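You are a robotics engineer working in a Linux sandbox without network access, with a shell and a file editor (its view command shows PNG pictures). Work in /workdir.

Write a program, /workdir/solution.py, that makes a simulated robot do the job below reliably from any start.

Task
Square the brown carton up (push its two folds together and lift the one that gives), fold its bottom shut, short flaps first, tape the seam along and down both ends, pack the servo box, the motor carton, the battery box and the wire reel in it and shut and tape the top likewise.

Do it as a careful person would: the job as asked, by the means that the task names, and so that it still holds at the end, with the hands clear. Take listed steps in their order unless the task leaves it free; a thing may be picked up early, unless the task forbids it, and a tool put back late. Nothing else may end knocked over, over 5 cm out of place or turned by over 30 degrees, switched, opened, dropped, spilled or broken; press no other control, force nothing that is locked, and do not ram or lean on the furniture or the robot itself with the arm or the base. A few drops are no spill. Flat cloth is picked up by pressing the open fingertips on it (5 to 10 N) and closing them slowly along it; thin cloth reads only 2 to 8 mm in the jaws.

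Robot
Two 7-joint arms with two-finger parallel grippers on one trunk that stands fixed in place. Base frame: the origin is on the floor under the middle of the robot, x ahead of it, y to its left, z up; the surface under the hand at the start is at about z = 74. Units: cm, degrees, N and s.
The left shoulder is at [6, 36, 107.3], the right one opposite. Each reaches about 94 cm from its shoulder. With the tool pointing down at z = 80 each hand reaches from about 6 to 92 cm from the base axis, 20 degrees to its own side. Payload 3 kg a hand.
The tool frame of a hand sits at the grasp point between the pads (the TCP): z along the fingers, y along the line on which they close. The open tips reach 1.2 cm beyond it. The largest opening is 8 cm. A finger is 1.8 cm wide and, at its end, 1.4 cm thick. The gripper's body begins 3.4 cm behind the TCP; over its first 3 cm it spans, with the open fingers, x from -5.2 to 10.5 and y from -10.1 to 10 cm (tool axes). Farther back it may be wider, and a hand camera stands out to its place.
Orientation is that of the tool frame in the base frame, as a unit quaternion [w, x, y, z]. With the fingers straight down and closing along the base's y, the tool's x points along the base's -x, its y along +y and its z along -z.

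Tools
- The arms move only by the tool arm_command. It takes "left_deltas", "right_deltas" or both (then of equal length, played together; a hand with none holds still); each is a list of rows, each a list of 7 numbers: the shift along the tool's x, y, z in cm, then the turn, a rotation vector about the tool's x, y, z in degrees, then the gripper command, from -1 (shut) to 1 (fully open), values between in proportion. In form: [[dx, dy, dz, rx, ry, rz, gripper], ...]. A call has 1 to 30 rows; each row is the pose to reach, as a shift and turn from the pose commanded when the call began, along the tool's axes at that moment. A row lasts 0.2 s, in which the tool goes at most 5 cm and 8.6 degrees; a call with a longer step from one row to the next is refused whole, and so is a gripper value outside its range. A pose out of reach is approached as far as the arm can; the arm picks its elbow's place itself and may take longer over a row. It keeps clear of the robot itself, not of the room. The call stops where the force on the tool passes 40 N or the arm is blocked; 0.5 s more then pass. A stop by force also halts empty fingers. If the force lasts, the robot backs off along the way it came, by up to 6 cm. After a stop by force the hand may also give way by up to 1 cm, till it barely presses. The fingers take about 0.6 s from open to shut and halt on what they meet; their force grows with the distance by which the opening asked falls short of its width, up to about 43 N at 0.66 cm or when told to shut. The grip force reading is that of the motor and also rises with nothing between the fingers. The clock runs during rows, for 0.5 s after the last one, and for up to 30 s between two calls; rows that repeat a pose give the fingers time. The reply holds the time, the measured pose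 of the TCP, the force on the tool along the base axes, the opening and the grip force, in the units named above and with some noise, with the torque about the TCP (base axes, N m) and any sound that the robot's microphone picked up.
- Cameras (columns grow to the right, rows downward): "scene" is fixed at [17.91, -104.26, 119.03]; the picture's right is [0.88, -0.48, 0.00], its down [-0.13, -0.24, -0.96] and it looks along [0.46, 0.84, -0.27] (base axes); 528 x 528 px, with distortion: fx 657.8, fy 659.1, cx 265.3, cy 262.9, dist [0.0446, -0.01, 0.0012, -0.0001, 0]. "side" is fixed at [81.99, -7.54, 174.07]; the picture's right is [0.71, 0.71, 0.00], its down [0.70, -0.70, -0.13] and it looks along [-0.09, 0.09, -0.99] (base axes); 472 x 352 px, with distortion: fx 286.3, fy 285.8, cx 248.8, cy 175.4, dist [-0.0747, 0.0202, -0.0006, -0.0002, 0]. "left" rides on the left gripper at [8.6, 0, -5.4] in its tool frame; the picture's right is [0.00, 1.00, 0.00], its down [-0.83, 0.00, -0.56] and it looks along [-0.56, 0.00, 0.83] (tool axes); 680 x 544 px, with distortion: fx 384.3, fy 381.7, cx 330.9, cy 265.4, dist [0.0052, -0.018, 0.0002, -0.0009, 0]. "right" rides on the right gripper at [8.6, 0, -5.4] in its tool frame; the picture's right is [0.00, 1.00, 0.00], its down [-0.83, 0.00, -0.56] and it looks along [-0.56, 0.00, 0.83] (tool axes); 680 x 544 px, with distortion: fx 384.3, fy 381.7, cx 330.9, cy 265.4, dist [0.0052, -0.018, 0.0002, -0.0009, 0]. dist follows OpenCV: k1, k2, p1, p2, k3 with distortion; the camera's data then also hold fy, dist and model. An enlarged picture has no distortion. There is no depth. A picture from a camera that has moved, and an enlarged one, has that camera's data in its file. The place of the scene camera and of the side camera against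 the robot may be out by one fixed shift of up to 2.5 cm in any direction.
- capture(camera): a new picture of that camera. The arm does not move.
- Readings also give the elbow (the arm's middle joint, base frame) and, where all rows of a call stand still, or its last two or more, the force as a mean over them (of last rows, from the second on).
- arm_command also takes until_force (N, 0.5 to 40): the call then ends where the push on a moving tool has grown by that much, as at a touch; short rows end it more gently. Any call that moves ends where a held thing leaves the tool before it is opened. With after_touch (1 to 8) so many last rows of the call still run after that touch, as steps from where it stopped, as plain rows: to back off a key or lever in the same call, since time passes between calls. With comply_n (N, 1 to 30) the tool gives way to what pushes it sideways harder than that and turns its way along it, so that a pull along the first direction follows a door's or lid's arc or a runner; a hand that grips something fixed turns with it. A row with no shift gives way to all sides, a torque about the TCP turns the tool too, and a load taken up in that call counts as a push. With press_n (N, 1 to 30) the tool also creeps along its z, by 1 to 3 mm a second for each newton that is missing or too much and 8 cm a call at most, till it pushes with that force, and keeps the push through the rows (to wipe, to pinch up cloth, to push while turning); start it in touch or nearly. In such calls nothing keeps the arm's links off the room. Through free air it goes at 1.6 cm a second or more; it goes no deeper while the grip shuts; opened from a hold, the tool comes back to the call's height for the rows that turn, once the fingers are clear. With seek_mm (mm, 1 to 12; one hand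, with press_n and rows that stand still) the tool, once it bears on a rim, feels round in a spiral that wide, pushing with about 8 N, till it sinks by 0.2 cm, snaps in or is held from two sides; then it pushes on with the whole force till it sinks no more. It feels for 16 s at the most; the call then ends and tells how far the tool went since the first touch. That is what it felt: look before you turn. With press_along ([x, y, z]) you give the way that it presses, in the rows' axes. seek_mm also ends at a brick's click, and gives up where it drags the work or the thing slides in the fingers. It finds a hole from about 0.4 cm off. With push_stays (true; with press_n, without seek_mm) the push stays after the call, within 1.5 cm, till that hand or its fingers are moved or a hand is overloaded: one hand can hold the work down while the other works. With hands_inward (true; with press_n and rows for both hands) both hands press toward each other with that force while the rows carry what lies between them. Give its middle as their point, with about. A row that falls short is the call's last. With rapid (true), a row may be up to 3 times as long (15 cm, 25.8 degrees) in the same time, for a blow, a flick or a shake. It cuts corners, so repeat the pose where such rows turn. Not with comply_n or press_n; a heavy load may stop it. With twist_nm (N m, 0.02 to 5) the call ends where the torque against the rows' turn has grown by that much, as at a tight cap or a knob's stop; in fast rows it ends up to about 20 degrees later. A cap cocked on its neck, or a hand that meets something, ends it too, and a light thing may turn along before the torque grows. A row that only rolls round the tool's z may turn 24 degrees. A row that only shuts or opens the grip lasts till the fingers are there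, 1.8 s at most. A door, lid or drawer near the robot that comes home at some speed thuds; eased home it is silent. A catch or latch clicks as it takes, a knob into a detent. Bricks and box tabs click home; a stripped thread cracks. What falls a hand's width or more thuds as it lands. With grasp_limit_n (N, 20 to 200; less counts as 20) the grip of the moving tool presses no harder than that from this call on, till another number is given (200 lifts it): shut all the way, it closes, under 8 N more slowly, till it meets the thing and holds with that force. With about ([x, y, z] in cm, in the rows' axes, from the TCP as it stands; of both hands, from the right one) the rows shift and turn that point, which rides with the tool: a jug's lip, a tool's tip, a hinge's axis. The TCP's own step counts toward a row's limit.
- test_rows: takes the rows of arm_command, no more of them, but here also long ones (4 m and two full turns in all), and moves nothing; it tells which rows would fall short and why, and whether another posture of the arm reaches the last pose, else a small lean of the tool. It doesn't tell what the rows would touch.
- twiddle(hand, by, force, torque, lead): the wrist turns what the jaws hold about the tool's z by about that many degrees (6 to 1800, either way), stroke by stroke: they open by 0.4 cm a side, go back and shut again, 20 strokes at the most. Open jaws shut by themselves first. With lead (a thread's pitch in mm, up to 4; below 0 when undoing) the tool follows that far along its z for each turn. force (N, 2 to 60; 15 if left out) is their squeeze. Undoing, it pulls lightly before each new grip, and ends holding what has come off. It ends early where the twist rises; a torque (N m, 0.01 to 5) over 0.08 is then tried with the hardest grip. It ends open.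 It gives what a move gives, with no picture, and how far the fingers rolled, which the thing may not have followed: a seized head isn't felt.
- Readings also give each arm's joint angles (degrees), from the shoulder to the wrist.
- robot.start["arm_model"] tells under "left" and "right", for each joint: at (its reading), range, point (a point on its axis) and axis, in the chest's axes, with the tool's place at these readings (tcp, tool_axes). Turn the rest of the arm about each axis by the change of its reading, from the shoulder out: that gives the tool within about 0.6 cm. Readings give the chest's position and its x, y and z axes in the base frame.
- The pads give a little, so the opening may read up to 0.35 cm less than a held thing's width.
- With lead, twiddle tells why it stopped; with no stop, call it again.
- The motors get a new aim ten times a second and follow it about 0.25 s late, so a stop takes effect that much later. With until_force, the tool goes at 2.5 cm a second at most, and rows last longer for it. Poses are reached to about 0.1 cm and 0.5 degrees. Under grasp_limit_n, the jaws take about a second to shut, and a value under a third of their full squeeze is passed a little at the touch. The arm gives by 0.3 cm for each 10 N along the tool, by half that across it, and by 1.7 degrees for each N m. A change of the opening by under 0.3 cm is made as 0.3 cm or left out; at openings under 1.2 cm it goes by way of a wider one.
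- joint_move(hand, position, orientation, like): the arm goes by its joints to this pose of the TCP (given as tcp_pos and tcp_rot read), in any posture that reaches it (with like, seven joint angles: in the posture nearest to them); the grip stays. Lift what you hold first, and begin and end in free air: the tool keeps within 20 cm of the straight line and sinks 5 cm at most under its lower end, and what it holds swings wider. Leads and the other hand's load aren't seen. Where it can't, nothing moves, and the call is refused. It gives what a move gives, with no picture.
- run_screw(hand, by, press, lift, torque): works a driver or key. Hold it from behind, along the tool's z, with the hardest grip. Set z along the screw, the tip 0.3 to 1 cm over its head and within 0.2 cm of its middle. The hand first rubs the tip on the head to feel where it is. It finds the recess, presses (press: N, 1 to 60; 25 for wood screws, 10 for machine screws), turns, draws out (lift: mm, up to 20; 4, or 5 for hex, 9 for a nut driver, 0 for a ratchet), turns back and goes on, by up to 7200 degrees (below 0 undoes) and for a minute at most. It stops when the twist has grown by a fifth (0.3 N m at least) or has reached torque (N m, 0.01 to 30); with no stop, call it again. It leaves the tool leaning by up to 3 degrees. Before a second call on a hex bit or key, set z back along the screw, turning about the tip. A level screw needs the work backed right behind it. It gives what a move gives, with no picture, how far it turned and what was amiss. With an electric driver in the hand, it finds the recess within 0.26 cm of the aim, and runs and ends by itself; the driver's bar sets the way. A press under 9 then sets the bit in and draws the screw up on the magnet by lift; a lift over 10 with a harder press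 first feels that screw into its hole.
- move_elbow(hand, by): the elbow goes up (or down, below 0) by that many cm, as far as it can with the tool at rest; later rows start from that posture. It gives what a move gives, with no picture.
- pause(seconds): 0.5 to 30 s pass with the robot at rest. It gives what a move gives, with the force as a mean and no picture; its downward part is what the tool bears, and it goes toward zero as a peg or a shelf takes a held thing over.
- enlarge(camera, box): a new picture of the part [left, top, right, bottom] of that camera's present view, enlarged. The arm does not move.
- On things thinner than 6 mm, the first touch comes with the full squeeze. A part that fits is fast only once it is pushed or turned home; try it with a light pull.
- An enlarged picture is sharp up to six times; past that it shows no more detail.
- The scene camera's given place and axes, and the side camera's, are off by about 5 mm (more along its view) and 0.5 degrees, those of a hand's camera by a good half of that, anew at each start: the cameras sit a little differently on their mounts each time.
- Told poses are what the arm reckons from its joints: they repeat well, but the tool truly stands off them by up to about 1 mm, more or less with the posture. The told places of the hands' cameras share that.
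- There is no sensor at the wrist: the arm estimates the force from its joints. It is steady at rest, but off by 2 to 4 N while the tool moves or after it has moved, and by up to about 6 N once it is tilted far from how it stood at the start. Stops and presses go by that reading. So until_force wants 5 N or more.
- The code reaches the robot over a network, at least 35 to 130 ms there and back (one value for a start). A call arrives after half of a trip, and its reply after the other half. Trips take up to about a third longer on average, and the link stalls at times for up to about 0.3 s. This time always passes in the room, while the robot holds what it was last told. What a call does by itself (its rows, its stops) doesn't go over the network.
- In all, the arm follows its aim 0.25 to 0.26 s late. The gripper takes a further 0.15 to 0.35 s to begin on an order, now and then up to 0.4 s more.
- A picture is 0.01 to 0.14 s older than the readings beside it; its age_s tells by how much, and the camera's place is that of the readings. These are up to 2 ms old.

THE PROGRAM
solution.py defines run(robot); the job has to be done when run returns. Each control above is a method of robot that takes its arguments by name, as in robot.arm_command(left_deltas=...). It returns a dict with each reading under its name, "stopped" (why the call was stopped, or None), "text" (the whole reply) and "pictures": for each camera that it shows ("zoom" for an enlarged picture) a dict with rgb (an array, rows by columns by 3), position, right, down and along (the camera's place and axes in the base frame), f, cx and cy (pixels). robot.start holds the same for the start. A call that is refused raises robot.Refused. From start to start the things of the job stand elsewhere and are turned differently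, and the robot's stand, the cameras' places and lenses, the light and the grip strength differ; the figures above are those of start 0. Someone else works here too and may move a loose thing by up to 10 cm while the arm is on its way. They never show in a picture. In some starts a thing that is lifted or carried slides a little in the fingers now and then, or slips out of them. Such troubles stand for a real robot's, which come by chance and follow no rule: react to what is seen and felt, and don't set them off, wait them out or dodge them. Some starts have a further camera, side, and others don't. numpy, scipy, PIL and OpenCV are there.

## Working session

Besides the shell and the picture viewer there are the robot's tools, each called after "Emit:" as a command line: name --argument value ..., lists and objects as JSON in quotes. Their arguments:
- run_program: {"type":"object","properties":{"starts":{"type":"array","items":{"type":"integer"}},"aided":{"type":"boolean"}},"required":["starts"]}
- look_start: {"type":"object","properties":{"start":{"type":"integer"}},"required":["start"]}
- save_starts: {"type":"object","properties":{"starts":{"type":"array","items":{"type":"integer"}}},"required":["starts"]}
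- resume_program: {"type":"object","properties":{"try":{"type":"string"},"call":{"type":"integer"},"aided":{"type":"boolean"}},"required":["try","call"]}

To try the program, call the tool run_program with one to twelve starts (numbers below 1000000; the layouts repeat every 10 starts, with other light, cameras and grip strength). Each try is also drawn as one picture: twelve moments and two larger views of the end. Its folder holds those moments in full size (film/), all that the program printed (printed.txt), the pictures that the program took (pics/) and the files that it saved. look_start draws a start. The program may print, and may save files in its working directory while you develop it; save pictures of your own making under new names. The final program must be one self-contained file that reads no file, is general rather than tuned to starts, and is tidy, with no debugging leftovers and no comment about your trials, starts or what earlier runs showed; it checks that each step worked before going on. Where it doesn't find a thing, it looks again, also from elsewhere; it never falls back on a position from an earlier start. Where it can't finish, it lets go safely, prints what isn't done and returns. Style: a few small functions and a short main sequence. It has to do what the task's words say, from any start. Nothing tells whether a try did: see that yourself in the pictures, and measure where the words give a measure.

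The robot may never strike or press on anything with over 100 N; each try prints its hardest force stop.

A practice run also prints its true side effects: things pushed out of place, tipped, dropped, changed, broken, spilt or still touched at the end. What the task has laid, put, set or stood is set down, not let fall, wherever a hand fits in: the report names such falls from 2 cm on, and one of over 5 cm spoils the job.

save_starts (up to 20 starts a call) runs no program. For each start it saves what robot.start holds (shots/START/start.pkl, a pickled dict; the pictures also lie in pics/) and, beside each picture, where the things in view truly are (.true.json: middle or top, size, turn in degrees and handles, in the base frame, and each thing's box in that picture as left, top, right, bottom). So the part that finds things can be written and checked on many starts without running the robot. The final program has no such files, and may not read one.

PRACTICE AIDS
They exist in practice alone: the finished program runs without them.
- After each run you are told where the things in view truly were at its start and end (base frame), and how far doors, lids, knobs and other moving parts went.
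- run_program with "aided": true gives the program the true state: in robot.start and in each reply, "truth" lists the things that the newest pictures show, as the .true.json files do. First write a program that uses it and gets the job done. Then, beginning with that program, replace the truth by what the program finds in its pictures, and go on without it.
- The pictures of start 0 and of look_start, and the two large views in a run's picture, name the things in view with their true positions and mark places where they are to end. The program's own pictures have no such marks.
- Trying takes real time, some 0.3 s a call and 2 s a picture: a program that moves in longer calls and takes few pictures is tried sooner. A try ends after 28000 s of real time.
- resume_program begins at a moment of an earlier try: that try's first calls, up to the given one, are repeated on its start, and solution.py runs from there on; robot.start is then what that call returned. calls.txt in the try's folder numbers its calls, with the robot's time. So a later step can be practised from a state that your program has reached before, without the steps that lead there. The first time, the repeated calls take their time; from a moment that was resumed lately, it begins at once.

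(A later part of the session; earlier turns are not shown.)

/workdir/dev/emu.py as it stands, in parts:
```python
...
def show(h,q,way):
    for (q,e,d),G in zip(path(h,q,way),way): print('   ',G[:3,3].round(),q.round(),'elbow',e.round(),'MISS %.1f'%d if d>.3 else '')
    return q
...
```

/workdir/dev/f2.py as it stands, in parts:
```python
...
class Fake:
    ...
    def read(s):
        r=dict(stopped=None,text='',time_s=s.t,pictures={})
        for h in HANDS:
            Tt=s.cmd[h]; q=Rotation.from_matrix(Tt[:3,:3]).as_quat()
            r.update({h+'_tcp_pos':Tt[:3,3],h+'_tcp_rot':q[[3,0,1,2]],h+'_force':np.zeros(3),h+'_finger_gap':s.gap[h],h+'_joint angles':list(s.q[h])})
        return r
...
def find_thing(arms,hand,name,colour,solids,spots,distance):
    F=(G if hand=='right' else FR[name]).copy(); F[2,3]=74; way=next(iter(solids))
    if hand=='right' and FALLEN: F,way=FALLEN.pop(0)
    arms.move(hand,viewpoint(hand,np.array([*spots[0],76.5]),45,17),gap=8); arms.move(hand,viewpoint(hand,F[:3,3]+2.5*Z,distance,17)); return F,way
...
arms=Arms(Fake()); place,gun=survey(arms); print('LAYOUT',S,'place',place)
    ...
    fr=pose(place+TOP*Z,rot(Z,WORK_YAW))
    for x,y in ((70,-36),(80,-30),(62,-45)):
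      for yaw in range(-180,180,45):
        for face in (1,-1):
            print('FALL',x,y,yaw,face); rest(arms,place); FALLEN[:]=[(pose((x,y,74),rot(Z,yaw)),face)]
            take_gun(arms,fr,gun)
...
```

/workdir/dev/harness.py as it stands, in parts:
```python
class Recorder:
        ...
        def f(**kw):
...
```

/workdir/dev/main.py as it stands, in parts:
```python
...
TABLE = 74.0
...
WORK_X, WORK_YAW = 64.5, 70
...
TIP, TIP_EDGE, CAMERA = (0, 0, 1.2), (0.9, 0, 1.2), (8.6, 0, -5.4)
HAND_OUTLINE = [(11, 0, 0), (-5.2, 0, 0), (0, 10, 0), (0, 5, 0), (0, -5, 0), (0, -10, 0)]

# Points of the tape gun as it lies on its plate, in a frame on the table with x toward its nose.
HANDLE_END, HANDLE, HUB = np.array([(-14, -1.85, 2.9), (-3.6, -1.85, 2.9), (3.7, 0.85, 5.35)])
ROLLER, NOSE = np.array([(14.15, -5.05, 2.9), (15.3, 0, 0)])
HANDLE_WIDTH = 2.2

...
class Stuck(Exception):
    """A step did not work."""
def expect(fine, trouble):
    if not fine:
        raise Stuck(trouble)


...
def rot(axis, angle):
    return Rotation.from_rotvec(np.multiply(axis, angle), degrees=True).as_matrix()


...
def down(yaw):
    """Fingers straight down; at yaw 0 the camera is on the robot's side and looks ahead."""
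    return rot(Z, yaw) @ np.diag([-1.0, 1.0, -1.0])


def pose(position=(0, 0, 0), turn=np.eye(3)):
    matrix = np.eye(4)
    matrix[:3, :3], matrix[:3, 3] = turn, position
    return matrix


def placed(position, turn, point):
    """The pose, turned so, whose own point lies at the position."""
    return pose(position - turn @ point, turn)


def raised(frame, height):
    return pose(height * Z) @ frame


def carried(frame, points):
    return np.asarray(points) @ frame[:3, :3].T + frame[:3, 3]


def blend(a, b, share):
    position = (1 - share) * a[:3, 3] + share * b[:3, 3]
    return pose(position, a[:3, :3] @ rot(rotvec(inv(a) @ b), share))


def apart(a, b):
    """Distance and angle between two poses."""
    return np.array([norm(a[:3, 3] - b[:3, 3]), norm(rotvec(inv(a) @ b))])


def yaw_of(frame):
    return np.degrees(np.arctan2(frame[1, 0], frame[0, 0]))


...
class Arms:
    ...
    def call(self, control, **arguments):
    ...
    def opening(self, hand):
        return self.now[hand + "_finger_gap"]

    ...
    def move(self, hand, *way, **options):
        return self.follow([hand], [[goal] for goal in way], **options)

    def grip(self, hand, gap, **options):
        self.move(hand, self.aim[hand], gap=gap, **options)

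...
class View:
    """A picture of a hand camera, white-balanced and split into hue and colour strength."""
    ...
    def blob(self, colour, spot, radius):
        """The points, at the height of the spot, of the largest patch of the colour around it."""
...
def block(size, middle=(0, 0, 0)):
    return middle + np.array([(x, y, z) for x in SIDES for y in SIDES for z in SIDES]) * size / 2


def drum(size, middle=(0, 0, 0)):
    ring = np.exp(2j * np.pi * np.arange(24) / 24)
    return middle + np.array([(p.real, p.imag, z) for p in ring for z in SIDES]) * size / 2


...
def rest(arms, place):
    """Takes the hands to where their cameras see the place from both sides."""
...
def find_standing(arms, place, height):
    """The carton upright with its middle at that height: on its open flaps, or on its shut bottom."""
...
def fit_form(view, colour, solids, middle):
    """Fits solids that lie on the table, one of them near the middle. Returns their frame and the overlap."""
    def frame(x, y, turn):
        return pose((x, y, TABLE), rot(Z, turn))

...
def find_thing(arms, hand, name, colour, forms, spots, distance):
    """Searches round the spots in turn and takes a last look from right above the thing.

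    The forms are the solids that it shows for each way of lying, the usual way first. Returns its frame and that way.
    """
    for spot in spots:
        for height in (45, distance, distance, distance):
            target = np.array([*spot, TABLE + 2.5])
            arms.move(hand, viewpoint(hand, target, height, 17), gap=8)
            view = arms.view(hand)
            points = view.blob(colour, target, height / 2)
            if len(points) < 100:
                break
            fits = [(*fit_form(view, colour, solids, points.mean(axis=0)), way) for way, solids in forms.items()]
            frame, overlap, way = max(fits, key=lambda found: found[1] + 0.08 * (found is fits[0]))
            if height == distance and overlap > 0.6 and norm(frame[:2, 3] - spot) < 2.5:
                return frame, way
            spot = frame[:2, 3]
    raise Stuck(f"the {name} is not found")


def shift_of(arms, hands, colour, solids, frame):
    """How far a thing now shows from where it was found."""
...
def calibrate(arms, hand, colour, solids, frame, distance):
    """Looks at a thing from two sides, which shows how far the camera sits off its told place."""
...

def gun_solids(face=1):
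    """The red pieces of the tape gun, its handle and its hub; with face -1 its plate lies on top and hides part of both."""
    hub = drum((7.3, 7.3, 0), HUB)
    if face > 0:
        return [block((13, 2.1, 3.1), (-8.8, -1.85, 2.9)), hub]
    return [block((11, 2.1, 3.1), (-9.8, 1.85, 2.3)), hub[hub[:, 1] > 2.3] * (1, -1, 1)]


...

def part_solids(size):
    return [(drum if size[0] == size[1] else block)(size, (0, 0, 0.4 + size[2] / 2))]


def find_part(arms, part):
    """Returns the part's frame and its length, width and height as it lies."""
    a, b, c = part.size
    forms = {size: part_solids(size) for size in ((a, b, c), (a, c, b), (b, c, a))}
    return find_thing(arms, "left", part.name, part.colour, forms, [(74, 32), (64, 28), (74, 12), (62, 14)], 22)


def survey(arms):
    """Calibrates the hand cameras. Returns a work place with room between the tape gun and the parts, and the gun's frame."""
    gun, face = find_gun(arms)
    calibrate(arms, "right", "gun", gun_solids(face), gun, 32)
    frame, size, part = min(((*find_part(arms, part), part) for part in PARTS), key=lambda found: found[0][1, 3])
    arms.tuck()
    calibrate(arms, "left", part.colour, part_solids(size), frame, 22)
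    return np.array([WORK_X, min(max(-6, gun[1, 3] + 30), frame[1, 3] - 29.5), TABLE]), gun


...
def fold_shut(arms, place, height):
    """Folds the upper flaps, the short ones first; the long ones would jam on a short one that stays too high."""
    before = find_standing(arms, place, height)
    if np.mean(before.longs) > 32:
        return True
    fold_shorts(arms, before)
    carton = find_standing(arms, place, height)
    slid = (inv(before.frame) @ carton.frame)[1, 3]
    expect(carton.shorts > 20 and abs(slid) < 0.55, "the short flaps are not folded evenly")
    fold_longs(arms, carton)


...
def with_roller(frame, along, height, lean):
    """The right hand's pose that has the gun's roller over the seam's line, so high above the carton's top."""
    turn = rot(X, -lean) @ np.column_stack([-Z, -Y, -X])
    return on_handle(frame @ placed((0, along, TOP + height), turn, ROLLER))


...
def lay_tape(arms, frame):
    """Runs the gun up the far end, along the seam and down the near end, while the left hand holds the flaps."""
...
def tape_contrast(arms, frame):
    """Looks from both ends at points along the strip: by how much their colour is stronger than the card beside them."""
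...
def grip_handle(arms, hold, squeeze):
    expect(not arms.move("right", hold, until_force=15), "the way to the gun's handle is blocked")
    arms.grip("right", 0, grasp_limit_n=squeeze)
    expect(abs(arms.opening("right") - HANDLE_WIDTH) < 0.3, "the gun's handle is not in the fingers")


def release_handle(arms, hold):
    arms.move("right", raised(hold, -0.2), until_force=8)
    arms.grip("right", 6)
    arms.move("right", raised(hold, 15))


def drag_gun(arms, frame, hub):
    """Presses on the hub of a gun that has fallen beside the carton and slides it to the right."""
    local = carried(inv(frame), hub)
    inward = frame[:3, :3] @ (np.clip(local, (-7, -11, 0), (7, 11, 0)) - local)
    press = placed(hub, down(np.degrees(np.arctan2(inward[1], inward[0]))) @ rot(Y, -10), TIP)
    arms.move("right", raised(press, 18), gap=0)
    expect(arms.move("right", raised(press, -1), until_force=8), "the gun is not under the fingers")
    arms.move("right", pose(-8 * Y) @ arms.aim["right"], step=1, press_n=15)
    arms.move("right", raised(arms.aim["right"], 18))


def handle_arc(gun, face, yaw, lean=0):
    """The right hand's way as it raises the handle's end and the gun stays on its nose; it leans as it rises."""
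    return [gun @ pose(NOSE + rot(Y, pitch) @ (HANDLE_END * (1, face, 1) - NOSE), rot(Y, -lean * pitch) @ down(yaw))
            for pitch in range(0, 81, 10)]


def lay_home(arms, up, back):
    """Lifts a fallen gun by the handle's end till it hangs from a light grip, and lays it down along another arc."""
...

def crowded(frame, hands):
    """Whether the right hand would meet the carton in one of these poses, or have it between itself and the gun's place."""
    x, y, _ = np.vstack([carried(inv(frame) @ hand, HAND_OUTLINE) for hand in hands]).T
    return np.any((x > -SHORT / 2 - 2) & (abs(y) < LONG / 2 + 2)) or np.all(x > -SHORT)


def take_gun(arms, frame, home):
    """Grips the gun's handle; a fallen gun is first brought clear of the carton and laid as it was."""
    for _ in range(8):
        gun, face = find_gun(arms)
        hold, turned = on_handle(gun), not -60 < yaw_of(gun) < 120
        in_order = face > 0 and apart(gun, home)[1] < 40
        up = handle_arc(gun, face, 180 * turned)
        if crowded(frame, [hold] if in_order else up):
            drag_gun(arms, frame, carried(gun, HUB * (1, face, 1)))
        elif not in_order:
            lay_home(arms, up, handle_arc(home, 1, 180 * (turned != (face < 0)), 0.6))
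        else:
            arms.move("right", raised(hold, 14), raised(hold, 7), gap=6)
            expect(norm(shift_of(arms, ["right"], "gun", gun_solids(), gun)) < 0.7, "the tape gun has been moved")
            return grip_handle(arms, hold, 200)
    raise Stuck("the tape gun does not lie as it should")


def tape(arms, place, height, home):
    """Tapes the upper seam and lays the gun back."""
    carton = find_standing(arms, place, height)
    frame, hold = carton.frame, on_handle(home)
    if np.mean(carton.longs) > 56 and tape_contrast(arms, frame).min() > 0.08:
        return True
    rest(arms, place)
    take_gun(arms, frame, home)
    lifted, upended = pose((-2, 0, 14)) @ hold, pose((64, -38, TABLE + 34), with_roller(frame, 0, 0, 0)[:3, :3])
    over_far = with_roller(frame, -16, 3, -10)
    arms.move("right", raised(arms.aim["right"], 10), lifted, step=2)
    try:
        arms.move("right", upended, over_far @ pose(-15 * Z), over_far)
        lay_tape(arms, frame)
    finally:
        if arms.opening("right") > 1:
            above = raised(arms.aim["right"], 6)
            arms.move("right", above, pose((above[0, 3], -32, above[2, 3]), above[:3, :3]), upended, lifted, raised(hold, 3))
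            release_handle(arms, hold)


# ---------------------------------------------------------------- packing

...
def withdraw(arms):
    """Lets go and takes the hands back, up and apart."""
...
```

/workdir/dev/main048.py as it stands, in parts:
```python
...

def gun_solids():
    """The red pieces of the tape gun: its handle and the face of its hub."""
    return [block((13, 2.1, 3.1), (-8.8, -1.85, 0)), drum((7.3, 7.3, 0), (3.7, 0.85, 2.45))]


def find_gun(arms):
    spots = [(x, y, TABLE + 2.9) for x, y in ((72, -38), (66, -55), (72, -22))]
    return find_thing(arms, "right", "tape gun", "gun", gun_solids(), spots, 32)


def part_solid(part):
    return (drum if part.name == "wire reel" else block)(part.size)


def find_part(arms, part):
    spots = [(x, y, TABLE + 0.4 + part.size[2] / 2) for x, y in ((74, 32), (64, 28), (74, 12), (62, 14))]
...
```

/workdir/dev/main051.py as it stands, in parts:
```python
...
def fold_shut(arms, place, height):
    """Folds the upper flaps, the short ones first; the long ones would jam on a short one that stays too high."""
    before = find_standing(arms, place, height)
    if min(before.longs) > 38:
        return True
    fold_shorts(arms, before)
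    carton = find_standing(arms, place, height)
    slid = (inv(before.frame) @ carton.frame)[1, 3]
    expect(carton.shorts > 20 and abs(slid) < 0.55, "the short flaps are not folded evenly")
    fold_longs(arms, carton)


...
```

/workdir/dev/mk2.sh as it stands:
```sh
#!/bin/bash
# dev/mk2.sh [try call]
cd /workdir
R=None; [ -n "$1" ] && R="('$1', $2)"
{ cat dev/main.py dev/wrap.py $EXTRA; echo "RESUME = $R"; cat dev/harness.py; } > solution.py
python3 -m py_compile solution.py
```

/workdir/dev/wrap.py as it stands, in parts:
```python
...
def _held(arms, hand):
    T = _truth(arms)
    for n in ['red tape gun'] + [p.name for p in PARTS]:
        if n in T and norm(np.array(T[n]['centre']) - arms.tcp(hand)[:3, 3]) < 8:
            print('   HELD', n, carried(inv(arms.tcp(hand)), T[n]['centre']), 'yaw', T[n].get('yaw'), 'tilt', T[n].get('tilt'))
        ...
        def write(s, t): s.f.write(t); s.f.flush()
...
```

View /workdir/tmp/m.jpg

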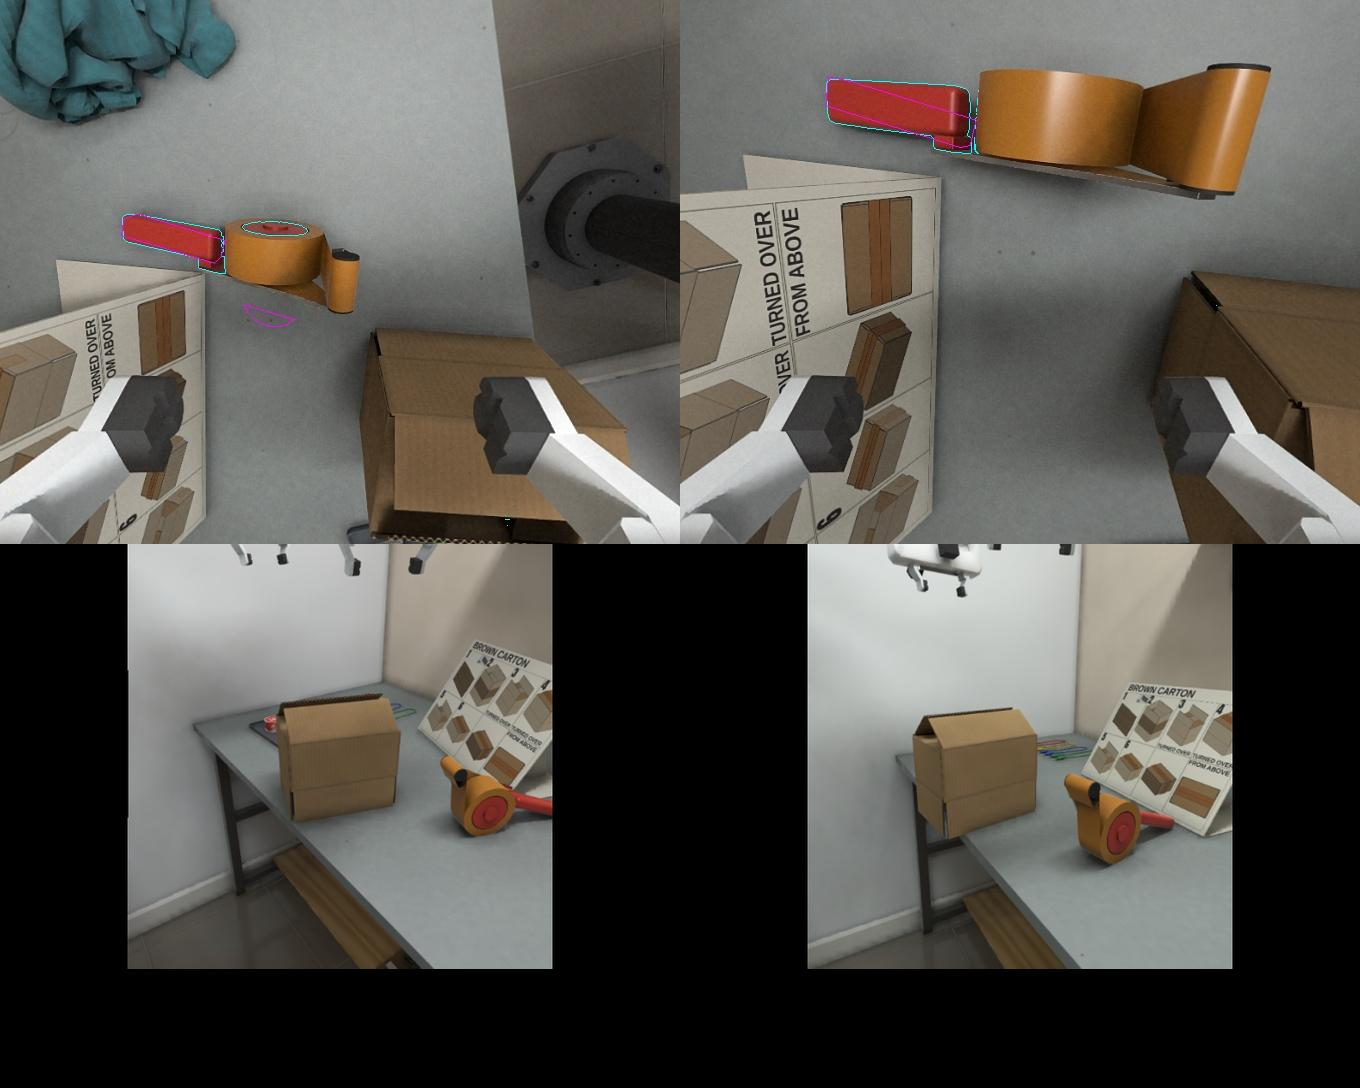

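```bash
cd /workdir; grep -E "fit[0-9]+ card|CONTRAST|==|snap" runs/051_start74/detail.txt | sed -n 12,30p | cut -c1-230; python3 - <<'E'
import pickle,numpy as np
out=[]
for d in ('050_start69','050_start60'):
    log=pickle.load(open(f'/workdir/runs/{d}/log.pkl','rb'))
    k0=max(i for i,(n,k,r) in enumerate(log) if n=='pause')
    T=[t for n,k,r in log[k0:] if not isinstance(r,tuple) for t in r.get('truth',[]) if t['name']=='red tape gun']
    print(d,k0,T[-1] if T else None)
    v=[(i,r['pictures']['right']) for i,(n,k,r) in enumerate(log) if i>k0 and n=='capture' and k['camera']=='right'][:11]
    print([(i,np.round(p['position'])) for i,p in v]); out.append(v)
pickle.dump(out,open('/workdir/tmp/edge.pkl','wb'))
E
```

```text
== fold the bottom shut
  fit38 card [64.51 -1.19 71.24 84.07 -0.24  1.06  0.12] overlap 0.968 (0.6s)
  fit39 card [ 64.22  -1.15  71.25  89.76 113.72   0.04   0.39] overlap 0.974 (0.7s)
  fit40 card [64.18 -1.18 71.84 88.55 95.64 52.64 50.63] overlap 0.974 (0.7s)
== tape the bottom
  fit41 card [64.17 -1.19 71.8  88.42 92.06 52.4  51.39] overlap 0.974 (0.7s)
  #161 t270 lay_tape:738  r[ 44.4   5.3 103.8] F[-1  0  0] g2.22 G30 heard=snap
  fit47 card [ 64.18  -1.11  72.02  89.11 100.71  79.27  65.69] overlap 0.971 (1.0s)
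  fit53 card [ 64.22  -1.14  72.14  88.61 103.51  80.01  79.72] overlap 0.968 (0.8s)
   CONTRAST [0.55 0.55 0.46 0.5  0.56 0.56] [0.15 0.16 0.43 0.45 0.49 0.49]
== turn the carton over
  fit54 card [ 64.25  -1.16  72.17  88.64  90.89 100.9   99.2 ] overlap 0.967 (0.7s)
  fit55 card [64.57 -1.19 70.77 90.29  0.13  1.55  1.  ] overlap 0.971 (0.6s)
== spread the long top flaps
  fit56 card [64.57 -1.21 70.74 90.38 -0.02  0.99  1.38] overlap 0.970 (0.8s)
  fit57 card [ 64.47  -1.33  71.14  90.79   0.12 -70.41 -70.09] overlap 0.970 (0.7s)
== spread the short top flaps
  fit58 card [ 64.5   -1.3   71.25  90.64  -0.21 -70.   -70.41] overlap 0.971 (0.7s)
  fit59 card [ 64.65  -1.33  71.06  90.85 -37.53 -70.02 -69.75] overlap 0.971 (0.6s)
050_start69 130 {'name': 'red tape gun', 'centre': [84.0, -33.1, 78.9], 'size': [30.7, 12.5, 5.8], 'yaw': 160.0, 'tilt': 90, 'foot_top_z': [67.6, 90.3], 'handles': [[92.8, -36.4, 77.2]]}
[(141, array([ 57., -33., 125.])), (144, array([ 71., -41., 121.])), (146, array([ 80., -31., 108.])), (148, array([ 86., -44., 105.])), (150, array([ 79., -36., 108.])), (152, array([ 65., -58., 121.])), (154, array([ 71., -25., 121.])), (156, array([ 83., -39., 107.])), (158, array([ 80., -31., 108.])), (160, array([ 85., -44., 106.])), (162, array([ 72., -15., 119.]))]
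050_start60 176 {'name': 'red tape gun', 'centre': [78.7, -33.2, 78.9], 'size': [30.7, 12.5, 5.8], 'yaw': -172.0, 'tilt': 90, 'foot_top_z': [67.6, 90.3], 'handles': [[88.0, -31.9, 77.2]]}
[(187, array([ 57., -41., 125.])), (190, array([ 71., -41., 122.])), (192, array([ 77., -31., 109.])), (194, array([ 85., -35., 106.])), (196, array([ 76., -35., 108.])), (198, array([ 65., -58., 121.])), (200, array([ 78., -36., 108.])), (202, array([ 77., -31., 108.])), (204, array([ 84., -35., 106.])), (206, array([ 71., -25., 121.])), (208, array([ 84., -34., 106.]))]
```

```bash
cd /workdir && cat > tmp/edge.py <<'E'
import pickle
exec(open('dev/main.py').read())
np.set_printoptions(precision=2,suppress=True,linewidth=200)
V=pickle.load(open('tmp/edge.pkl','rb'))
HB=block((13,2.1,3.1),(-8.8,-1.85,2.9))
MA=pose((0,0,5.35),rot(Y,-21.3)@rot(X,-90))@pose((-3.7,-.85,-2.9))
forms={1:gun_solids(1),-1:gun_solids(-1),'h':[carried(MA,HB)],'hh':[carried(MA,HB),carried(MA,drum((7.3,7.3,0),HUB))]}
tiles=[]
for v,c in zip(V,((84,-33.1),(78.7,-33.2))):
    for i,p in v[1:]:
        view=View(p,np.zeros(3)); pts=view.blob('gun',np.array([*c,76.5]),22)
        if len(pts)<100: print(i,'none'); continue
        o=view.blob('orange',pts.mean(0),20)
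        print(i,np.round(p['position']),*[f'{k}: {f[:2,3]} {yaw_of(f):.0f} {ov:.2f} |' for k,(f,ov) in ((k,fit_form(view,'gun',s,pts.mean(0))) for k,s in forms.items())],'orange',len(o),o.mean(0)[:2] if len(o) else '')
E
python3 tmp/edge.py; grep -h -A1 -B3 "FOUND tape gun -1" runs/049_start3/detail.txt runs/050*/detail.txt | grep fit | cut -c1-100
```

```text
144 [ 71. -41. 121.] 1: [ 83.69 -33.53] 152 0.46 | -1: [ 84.93 -29.  ] 148 0.60 | h: [ 80.29 -31.55] 159 0.83 | hh: [ 80.14 -31.85] 160 0.85 | orange 5417 [ 80.5  -29.28]
146 [ 80. -31. 108.] 1: [ 87.79 -38.54] 51 0.51 | -1: [ 99.26 -42.49] -32 0.60 | h: [ 80.41 -31.74] 159 0.82 | hh: [ 80.68 -30.87] 156 0.73 | orange 7859 [ 76.1  -30.39]
148 [ 86. -44. 105.] 1: [ 81.41 -33.79] 158 0.50 | -1: [ 99.08 -41.82] -29 0.57 | h: [101.52 -43.37] -37 0.79 | hh: [ 80.22 -31.85] 160 0.89 | orange 13467 [ 81.16 -28.86]
150 [ 79. -36. 108.] 1: [104.79 -41.11] -31 0.39 | -1: [ 84.78 -28.93] 148 0.56 | h: [ 80.38 -31.69] 159 0.84 | hh: [ 80.3  -31.92] 160 0.83 | orange 12689 [ 79.64 -30.21]
152 [ 65. -58. 121.] 1: [ 83.47 -33.99] 154 0.62 | -1: [ 85.88 -27.84] 141 0.66 | h: [ 80.26 -31.2 ] 157 0.81 | hh: [ 80.21 -31.88] 160 0.85 | orange 4956 [ 81.81 -27.61]
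154 [ 71. -25. 121.] 1: [101.82 -38.79] -27 0.48 | -1: [101.39 -40.31] -12 0.62 | h: [ 80.22 -31.77] 160 0.82 | hh: [ 80.64 -30.73] 155 0.71 | orange 3390 [ 76.57 -31.41]
156 [ 83. -39. 107.] 1: [100.13 -38.22] -29 0.39 | -1: [ 84.3  -29.15] 149 0.52 | h: [101.83 -42.33] -32 0.76 | hh: [ 80.29 -31.98] 160 0.85 | orange 17223 [ 78.91 -29.59]
158 [ 80. -31. 108.] 1: [ 87.8  -38.71] 51 0.48 | -1: [ 99.27 -42.57] -33 0.60 | h: [ 80.38 -31.84] 159 0.82 | hh: [ 80.57 -31.23] 157 0.74 | orange 7718 [ 76.16 -30.38]
160 [ 85. -44. 106.] 1: [ 81.54 -33.74] 158 0.50 | -1: [ 99.16 -41.76] -29 0.57 | h: [101.62 -43.4 ] -37 0.79 | hh: [ 80.28 -31.85] 160 0.89 | orange 13586 [ 81.19 -28.75]
162 none
190 [ 71. -41. 122.] 1: [ 78.69 -33.47] -179 0.38 | -1: [ 77.88 -29.07] 177 0.55 | h: [ 75.  -33.3] -173 0.82 | hh: [ 75.11 -33.75] -171 0.82 | orange 5243 [ 73.89 -32.32]
192 [ 77. -31. 109.] 1: [ 95.81 -27.65] 16 0.34 | -1: [ 97.53 -32.5 ] 10 0.55 | h: [ 75.02 -33.56] -172 0.82 | hh: [ 98.51 -29.54] 11 0.73 | orange 5641 [ 77.74 -33.88]
194 [ 85. -35. 106.] 1: [ 76.67 -32.95] 177 0.59 | -1: [ 76.13 -29.63] 179 0.57 | h: [ 99.09 -31.48] 2 0.80 | hh: [ 74.55 -33.72] -172 0.84 | orange 8288 [ 77.15 -32.8 ]
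196 [ 76. -35. 108.] 1: [ 95.69 -29.84] 0 0.33 | -1: [ 96.96 -34.06] -3 0.52 | h: [ 74.82 -33.53] -173 0.81 | hh: [ 74.76 -33.16] -175 0.77 | orange 6115 [ 69.77 -33.86]
198 [ 65. -58. 121.] 1: [ 78.83 -33.58] -179 0.54 | -1: [ 78.45 -27.09] 168 0.63 | h: [ 75.09 -33.15] -173 0.78 | hh: [ 75.1  -33.46] -172 0.84 | orange 5004 [ 74.62 -28.91]
200 [ 78. -36. 108.] 1: [ 95.34 -29.45] 0 0.34 | -1: [ 77.29 -28.94] 176 0.50 | h: [ 74.89 -33.28] -173 0.82 | hh: [ 74.95 -33.66] -171 0.79 | orange 11475 [ 73.25 -32.88]
202 [ 77. -31. 108.] 1: [ 95.65 -27.76] 16 0.35 | -1: [ 97.43 -32.53] 10 0.56 | h: [ 74.93 -33.61] -172 0.83 | hh: [ 98.41 -29.68] 11 0.72 | orange 5817 [ 69.81 -35.12]
204 [ 84. -35. 106.] 1: [ 76.49 -32.64] 176 0.57 | -1: [ 76.14 -29.79] -178 0.57 | h: [ 99.14 -31.3 ] 2 0.80 | hh: [ 74.57 -33.54] -172 0.84 | orange 8695 [ 77.05 -32.55]
206 [ 71. -25. 121.] 1: [ 78.76 -40.6 ] -144 0.38 | -1: [ 97.34 -31.23] 18 0.59 | h: [ 74.85 -33.72] -172 0.89 | hh: [ 98.15 -28.16] 19 0.65 | orange 2518 [ 70.58 -36.34]
208 [ 84. -34. 106.] 1: [ 76.27 -32.7 ] 176 0.54 | -1: [ 76.24 -29.96] -179 0.54 | h: [ 99.21 -30.79] 5 0.79 | hh: [ 99.14 -30.77] 5 0.73 | orange 9972 [ 77.   -32.99]
  fit50 gun [  55.08  -28.74 -158.66] overlap 0.727 (0.2s)
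  fit51 gun [ 73.42 -21.69  20.41] overlap 0.867 (0.1s)
  fit54 gun [  55.01  -36.09 -157.71] overlap 0.652 (0.1s)
  fit55 gun [ 73.23 -28.96  19.53] overlap 0.862 (0.1s)
  fit56 gun [108.09 -17.38  40.19] overlap 0.410 (0.1s)
  fit57 gun [  92.78  -31.11 -136.95] overlap 0.764 (0.1s)
  fit61 gun [108.35 -17.26  39.82] overlap 0.409 (0.1s)
  fit62 gun [  92.63  -31.18 -137.13] overlap 0.765 (0.1s)
  fit66 gun [108.19 -17.27  40.52] overlap 0.412 (0.1s)
  fit67 gun [  92.7   -31.18 -137.15] overlap 0.766 (0.1s)grep: runs/049_start3/detail.txt: No such file or directory
```

```bash
cd /workdir && cp dev/main051.py dev/main.py && python3 - <<'E'
s=open('dev/main.py').read()
def rep(a,b,n=1):
    global s
    assert s.count(a)==n,(a,s.count(a)); s=s.replace(a,b)
def between(a,b,new):
    global s
    i=s.index(a); j=s.index(b,i); s=s[:i]+new+s[j:]
rep('if min(before.longs) > 38:','if np.mean(before.longs) > 32:')
rep('(-3.6, -1.85, 2.9), (3.7','(-3.2, -1.85, 2.9), (3.7')
rep('HAND_OUTLINE = [(11, 0, 0), (-5.2, 0, 0), (0, 10, 0), (0, 5, 0), (0, -5, 0), (0, -10, 0)]\n','')
rep('HANDLE_WIDTH = 2.2','HANDLE_WIDTH, ROLL_RADIUS = 2.2, 5.35')
rep("The forms are the solids that it shows for each way of lying, the usual way first. Returns its frame and that way.",
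    "The forms pair each way of lying, the usual one first, with the solids that then show. Returns the frame and the way.")
rep('for way, solids in forms.items()]','for way, solids in forms]')
rep('forms = {size: part_solids(size) for size in ((a, b, c), (a, c, b), (b, c, a))}','forms = [(size, part_solids(size)) for size in ((a, b, c), (a, c, b), (b, c, a))]')
between('def gun_solids(','def part_solids','''def gun_solids():
    """The red pieces of the tape gun: its handle and its hub."""
    return [block((13, 2.1, 3.1), (-8.8, -1.85, 2.9)), drum((7.3, 7.3, 0), HUB)]


def find_gun(arms):
    """Returns the gun's frame and its face: 1 on its plate, -1 with the plate on top, 0 standing on its roll."""
    handle, hub = gun_solids()
    edge = placed((HUB[0], 0, ROLL_RADIUS), rot(Y, -21) @ rot(X, -90), (*HUB[:2], HANDLE[2]))
    forms = [(1, [handle, hub]), (-1, [block((11, 2.1, 3.1), (-9.8, 1.85, 2.3)), hub[hub[:, 1] > 2.3] * (1, -1, 1)]),
             (0, [carried(edge, handle)]), (0, [carried(edge, handle), carried(edge, hub)])]
    return find_thing(arms, "right", "tape gun", "gun", forms, [(72, -38), (66, -55), (68, -22), (86, -22)], 32)


''')
rep('''    gun, face = find_gun(arms)
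    calibrate(arms, "right", "gun", gun_solids(face), gun, 32)''','''    gun, _ = find_gun(arms)
    calibrate(arms, "right", "gun", gun_solids(), gun, 32)''')
between('def drag_gun(','def handle_arc','''def drag_gun(arms, frame, top, slide):
    """Presses on top of the gun's roll, with the camera away from the carton, and slides it."""
    local = carried(inv(frame), top)
    inward = frame[:3, :3] @ (np.clip(local, (-7, -11, 0), (7, 11, 0)) - local)
    press = placed(top, down(np.degrees(np.arctan2(inward[1], inward[0]))) @ rot(Y, -10), TIP)
    arms.move("right", raised(press, 18), gap=0)
    expect(arms.move("right", raised(press, -1), until_force=8), "the gun is not under the fingers")
    arms.move("right", pose(slide) @ arms.aim["right"], step=1, press_n=15)
    arms.move("right", raised(arms.aim["right"], 18))


''')
between('def crowded(','# ---------------------------------------------------------------- packing','''def take_gun(arms, frame, home):
    """Grips the gun's handle and returns its frame. A fallen gun is tipped flat, slid clear and laid as it was."""
    for _ in range(8):
        gun, face = find_gun(arms)
        hold, hub = gun @ pose(HANDLE, down(0)), carried(gun, HUB * (1, face, 1))
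        slide = (WORK_X + 2, frame[1, 3] - 39, hub[2]) - hub
        if face > 0 and apart(gun, home)[1] < 40 and gun[0, 3] < 86 and gun[1, 3] < frame[1, 3] - 23:
            arms.move("right", raised(hold, 14), raised(hold, 7), gap=6)
            expect(norm(shift_of(arms, ["right"], "gun", gun_solids(), gun)) < 0.4, "the tape gun has been moved")
            grip_handle(arms, hold, 200)
            return gun
        if face == 0:
            drag_gun(arms, frame, hub + ROLL_RADIUS * Z, gun[:3, 1] * np.copysign(6, slide @ gun[:3, 1]))
        elif norm(slide) > 4.5:
            drag_gun(arms, frame, hub, slide)
        else:
            turned = not -60 < yaw_of(gun) < 120
            lay_home(arms, handle_arc(gun, face, 180 * turned), handle_arc(home, 1, 180 * (turned != (face < 0)), 0.6))
    raise Stuck("the tape gun does not lie as it should")


def nose_low(gun):
    """The right hand's way as it raises the handle and draws the gun back; lifted level, the gun would sag in the grip."""
    end = (min(WORK_X - gun[0, 3], 0), 0, 0.3)
    return [pose(np.multiply(end, share)) @ gun @ placed(NOSE, rot(Y, 36 * share), NOSE) @ pose(HANDLE, down(0))
            for share in np.linspace(0, 1, 7)]


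def tape(arms, place, height, home):
    """Tapes the upper seam and lays the gun back."""
    carton = find_standing(arms, place, height)
    if np.mean(carton.longs) > 56 and tape_contrast(arms, carton.frame).min() > 0.08:
        return True
    rest(arms, place)
    gun, far = take_gun(arms, carton.frame, home), with_roller(carton.frame, -16, -4, -22)
    upended = pose((WORK_X, -38, TABLE + 26), with_roller(carton.frame, 0, 0, 0)[:3, :3])
    try:
        arms.move("right", *nose_low(gun), upended, far @ pose(-15 * Z), far)
        lay_tape(arms, carton.frame)
    finally:
        if arms.opening("right") > 1:
            above, back = raised(arms.aim["right"], 8), nose_low(home)
            arms.move("right", above, pose((WORK_X, -34, above[2, 3]), upended[:3, :3]), upended, *back[:0:-1])
            release_handle(arms, back[0])


''')
open('dev/main.py','w').write(s)
s=open('dev/f2.py').read()
rep("way=next(iter(solids))","way=solids[0][0]")
rep("for x,y in ((70,-36),(80,-30),(62,-45)):","for x,y in ((0,0),):")
rep("FALLEN[:]=[(pose((x,y,74),rot(Z,yaw)),face)]","FALLEN[:]=[(pose((88,-30,74),rot(Z,yaw)),0),(pose((84,-30,74),rot(Z,yaw)),-1),(placed((66.5,place[1]-39,74),rot(Z,yaw),HUB*(1,face,0)),face)]")
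open('dev/f2.py','w').write(s)
E
for l in 0 4 6 9; do python3 dev/f2.py $l 2>&1 | grep -E "LAYOUT|tape|take_gun|handle|creep|Error" | grep -v -E "^ *grip_handle|square_up"| cut -c1-200 | sort | uniq; done; FALL=1 python3 dev/f2.py 0 | grep -v -E "^FALL|survey|calib" | cut -c1-140 | sort | uniq -c | sort -k2 | head -40
```

```text
    tape:830 r roll 0.7 6;
LAYOUT 0 place [ 64.5 -14.8  74. ]
    tape:830 r roll 0.7 6;
LAYOUT 4 place [64.5 -1.4 74. ]
    tape:830 r roll 0.7 6;
LAYOUT 6 place [64.5 -6.  74. ]
    tape:830 r roll 0.7 7;
LAYOUT 9 place [64.5 -6.  74. ]
      2     drag_gun:773 r board 1.2 61;
      2     drag_gun:773 r board 1.4 61;
      4     drag_gun:773 r board 2.4 61;
      2     drag_gun:773 r board 2.7 61;
      2     drag_gun:773 r board 2.8 61;
      2     drag_gun:774 r board 1.8 61;
      2     drag_gun:774 r board 2.0 61;
      2     drag_gun:774 r board 2.3 61;
      2     drag_gun:774 r board 2.4 61;
      2     drag_gun:774 r board 2.9 61;
      3     lay_home:789 r J6 6.8 ;
      1     lay_home:789 r J6 6.9 ;
      1     lay_home:789 r J6 7.0 ;
      1     lay_home:789 r J6 7.3 ;
      1 LAYOUT 0 place [ 64.5 -14.8  74. ]
```

```bash
cd /workdir && sed -i 's/upended, far @ pose(-15 \* Z), far)/upended, raised(far, 3) @ pose(-15 * Z), far)/' dev/main.py && cat > dev/x8.py <<'E'

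def tape(arms, place, height, home):
    rng = np.random.default_rng(int(abs(place[1] * 1000 + home[0, 3] * 100)))
    for k in range(7):
        frame = find_standing(arms, place, height).frame
        for attempt in range(3):
            try:
                gun = take_gun(arms, frame, home); print(f'take {k} ok after {attempt} retries, t={arms.now["time_s"]:.0f} carton {frame[:2, 3].round()} {yaw_of(frame):.0f}'); break
            except Stuck as e:
                print(f'take {k}: {e}'); withdraw(arms); frame = find_standing(arms, place, height).frame
        else: raise KeyboardInterrupt
        far = with_roller(frame, -16, -4, -22)
        upended = pose((WORK_X, -38, TABLE + 26), with_roller(frame, 0, 0, 0)[:3, :3])
        low = nose_low(gun)
        way = [low[-1], upended, raised(far, 3) @ pose(-15 * Z), far]
        s = rng.uniform(0.3, 2.3); i = int(s)
        arms.move("right", *low, *way[:i + 1], blend(way[i], way[i + 1], s - i))
        _held(arms, 'right')
        arms.grip("right", 5); arms.call('pause', seconds=1.5)
        print(f'drop {k} at {s:.2f}')
        withdraw(arms)
    raise KeyboardInterrupt
_run1 = run
def run(robot):
    try: _run1(robot)
    except KeyboardInterrupt: pass
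E
EXTRA=dev/x8.py dev/mk2.sh; cp dev/main.py dev/main052.py
```

```text
(no output)
```

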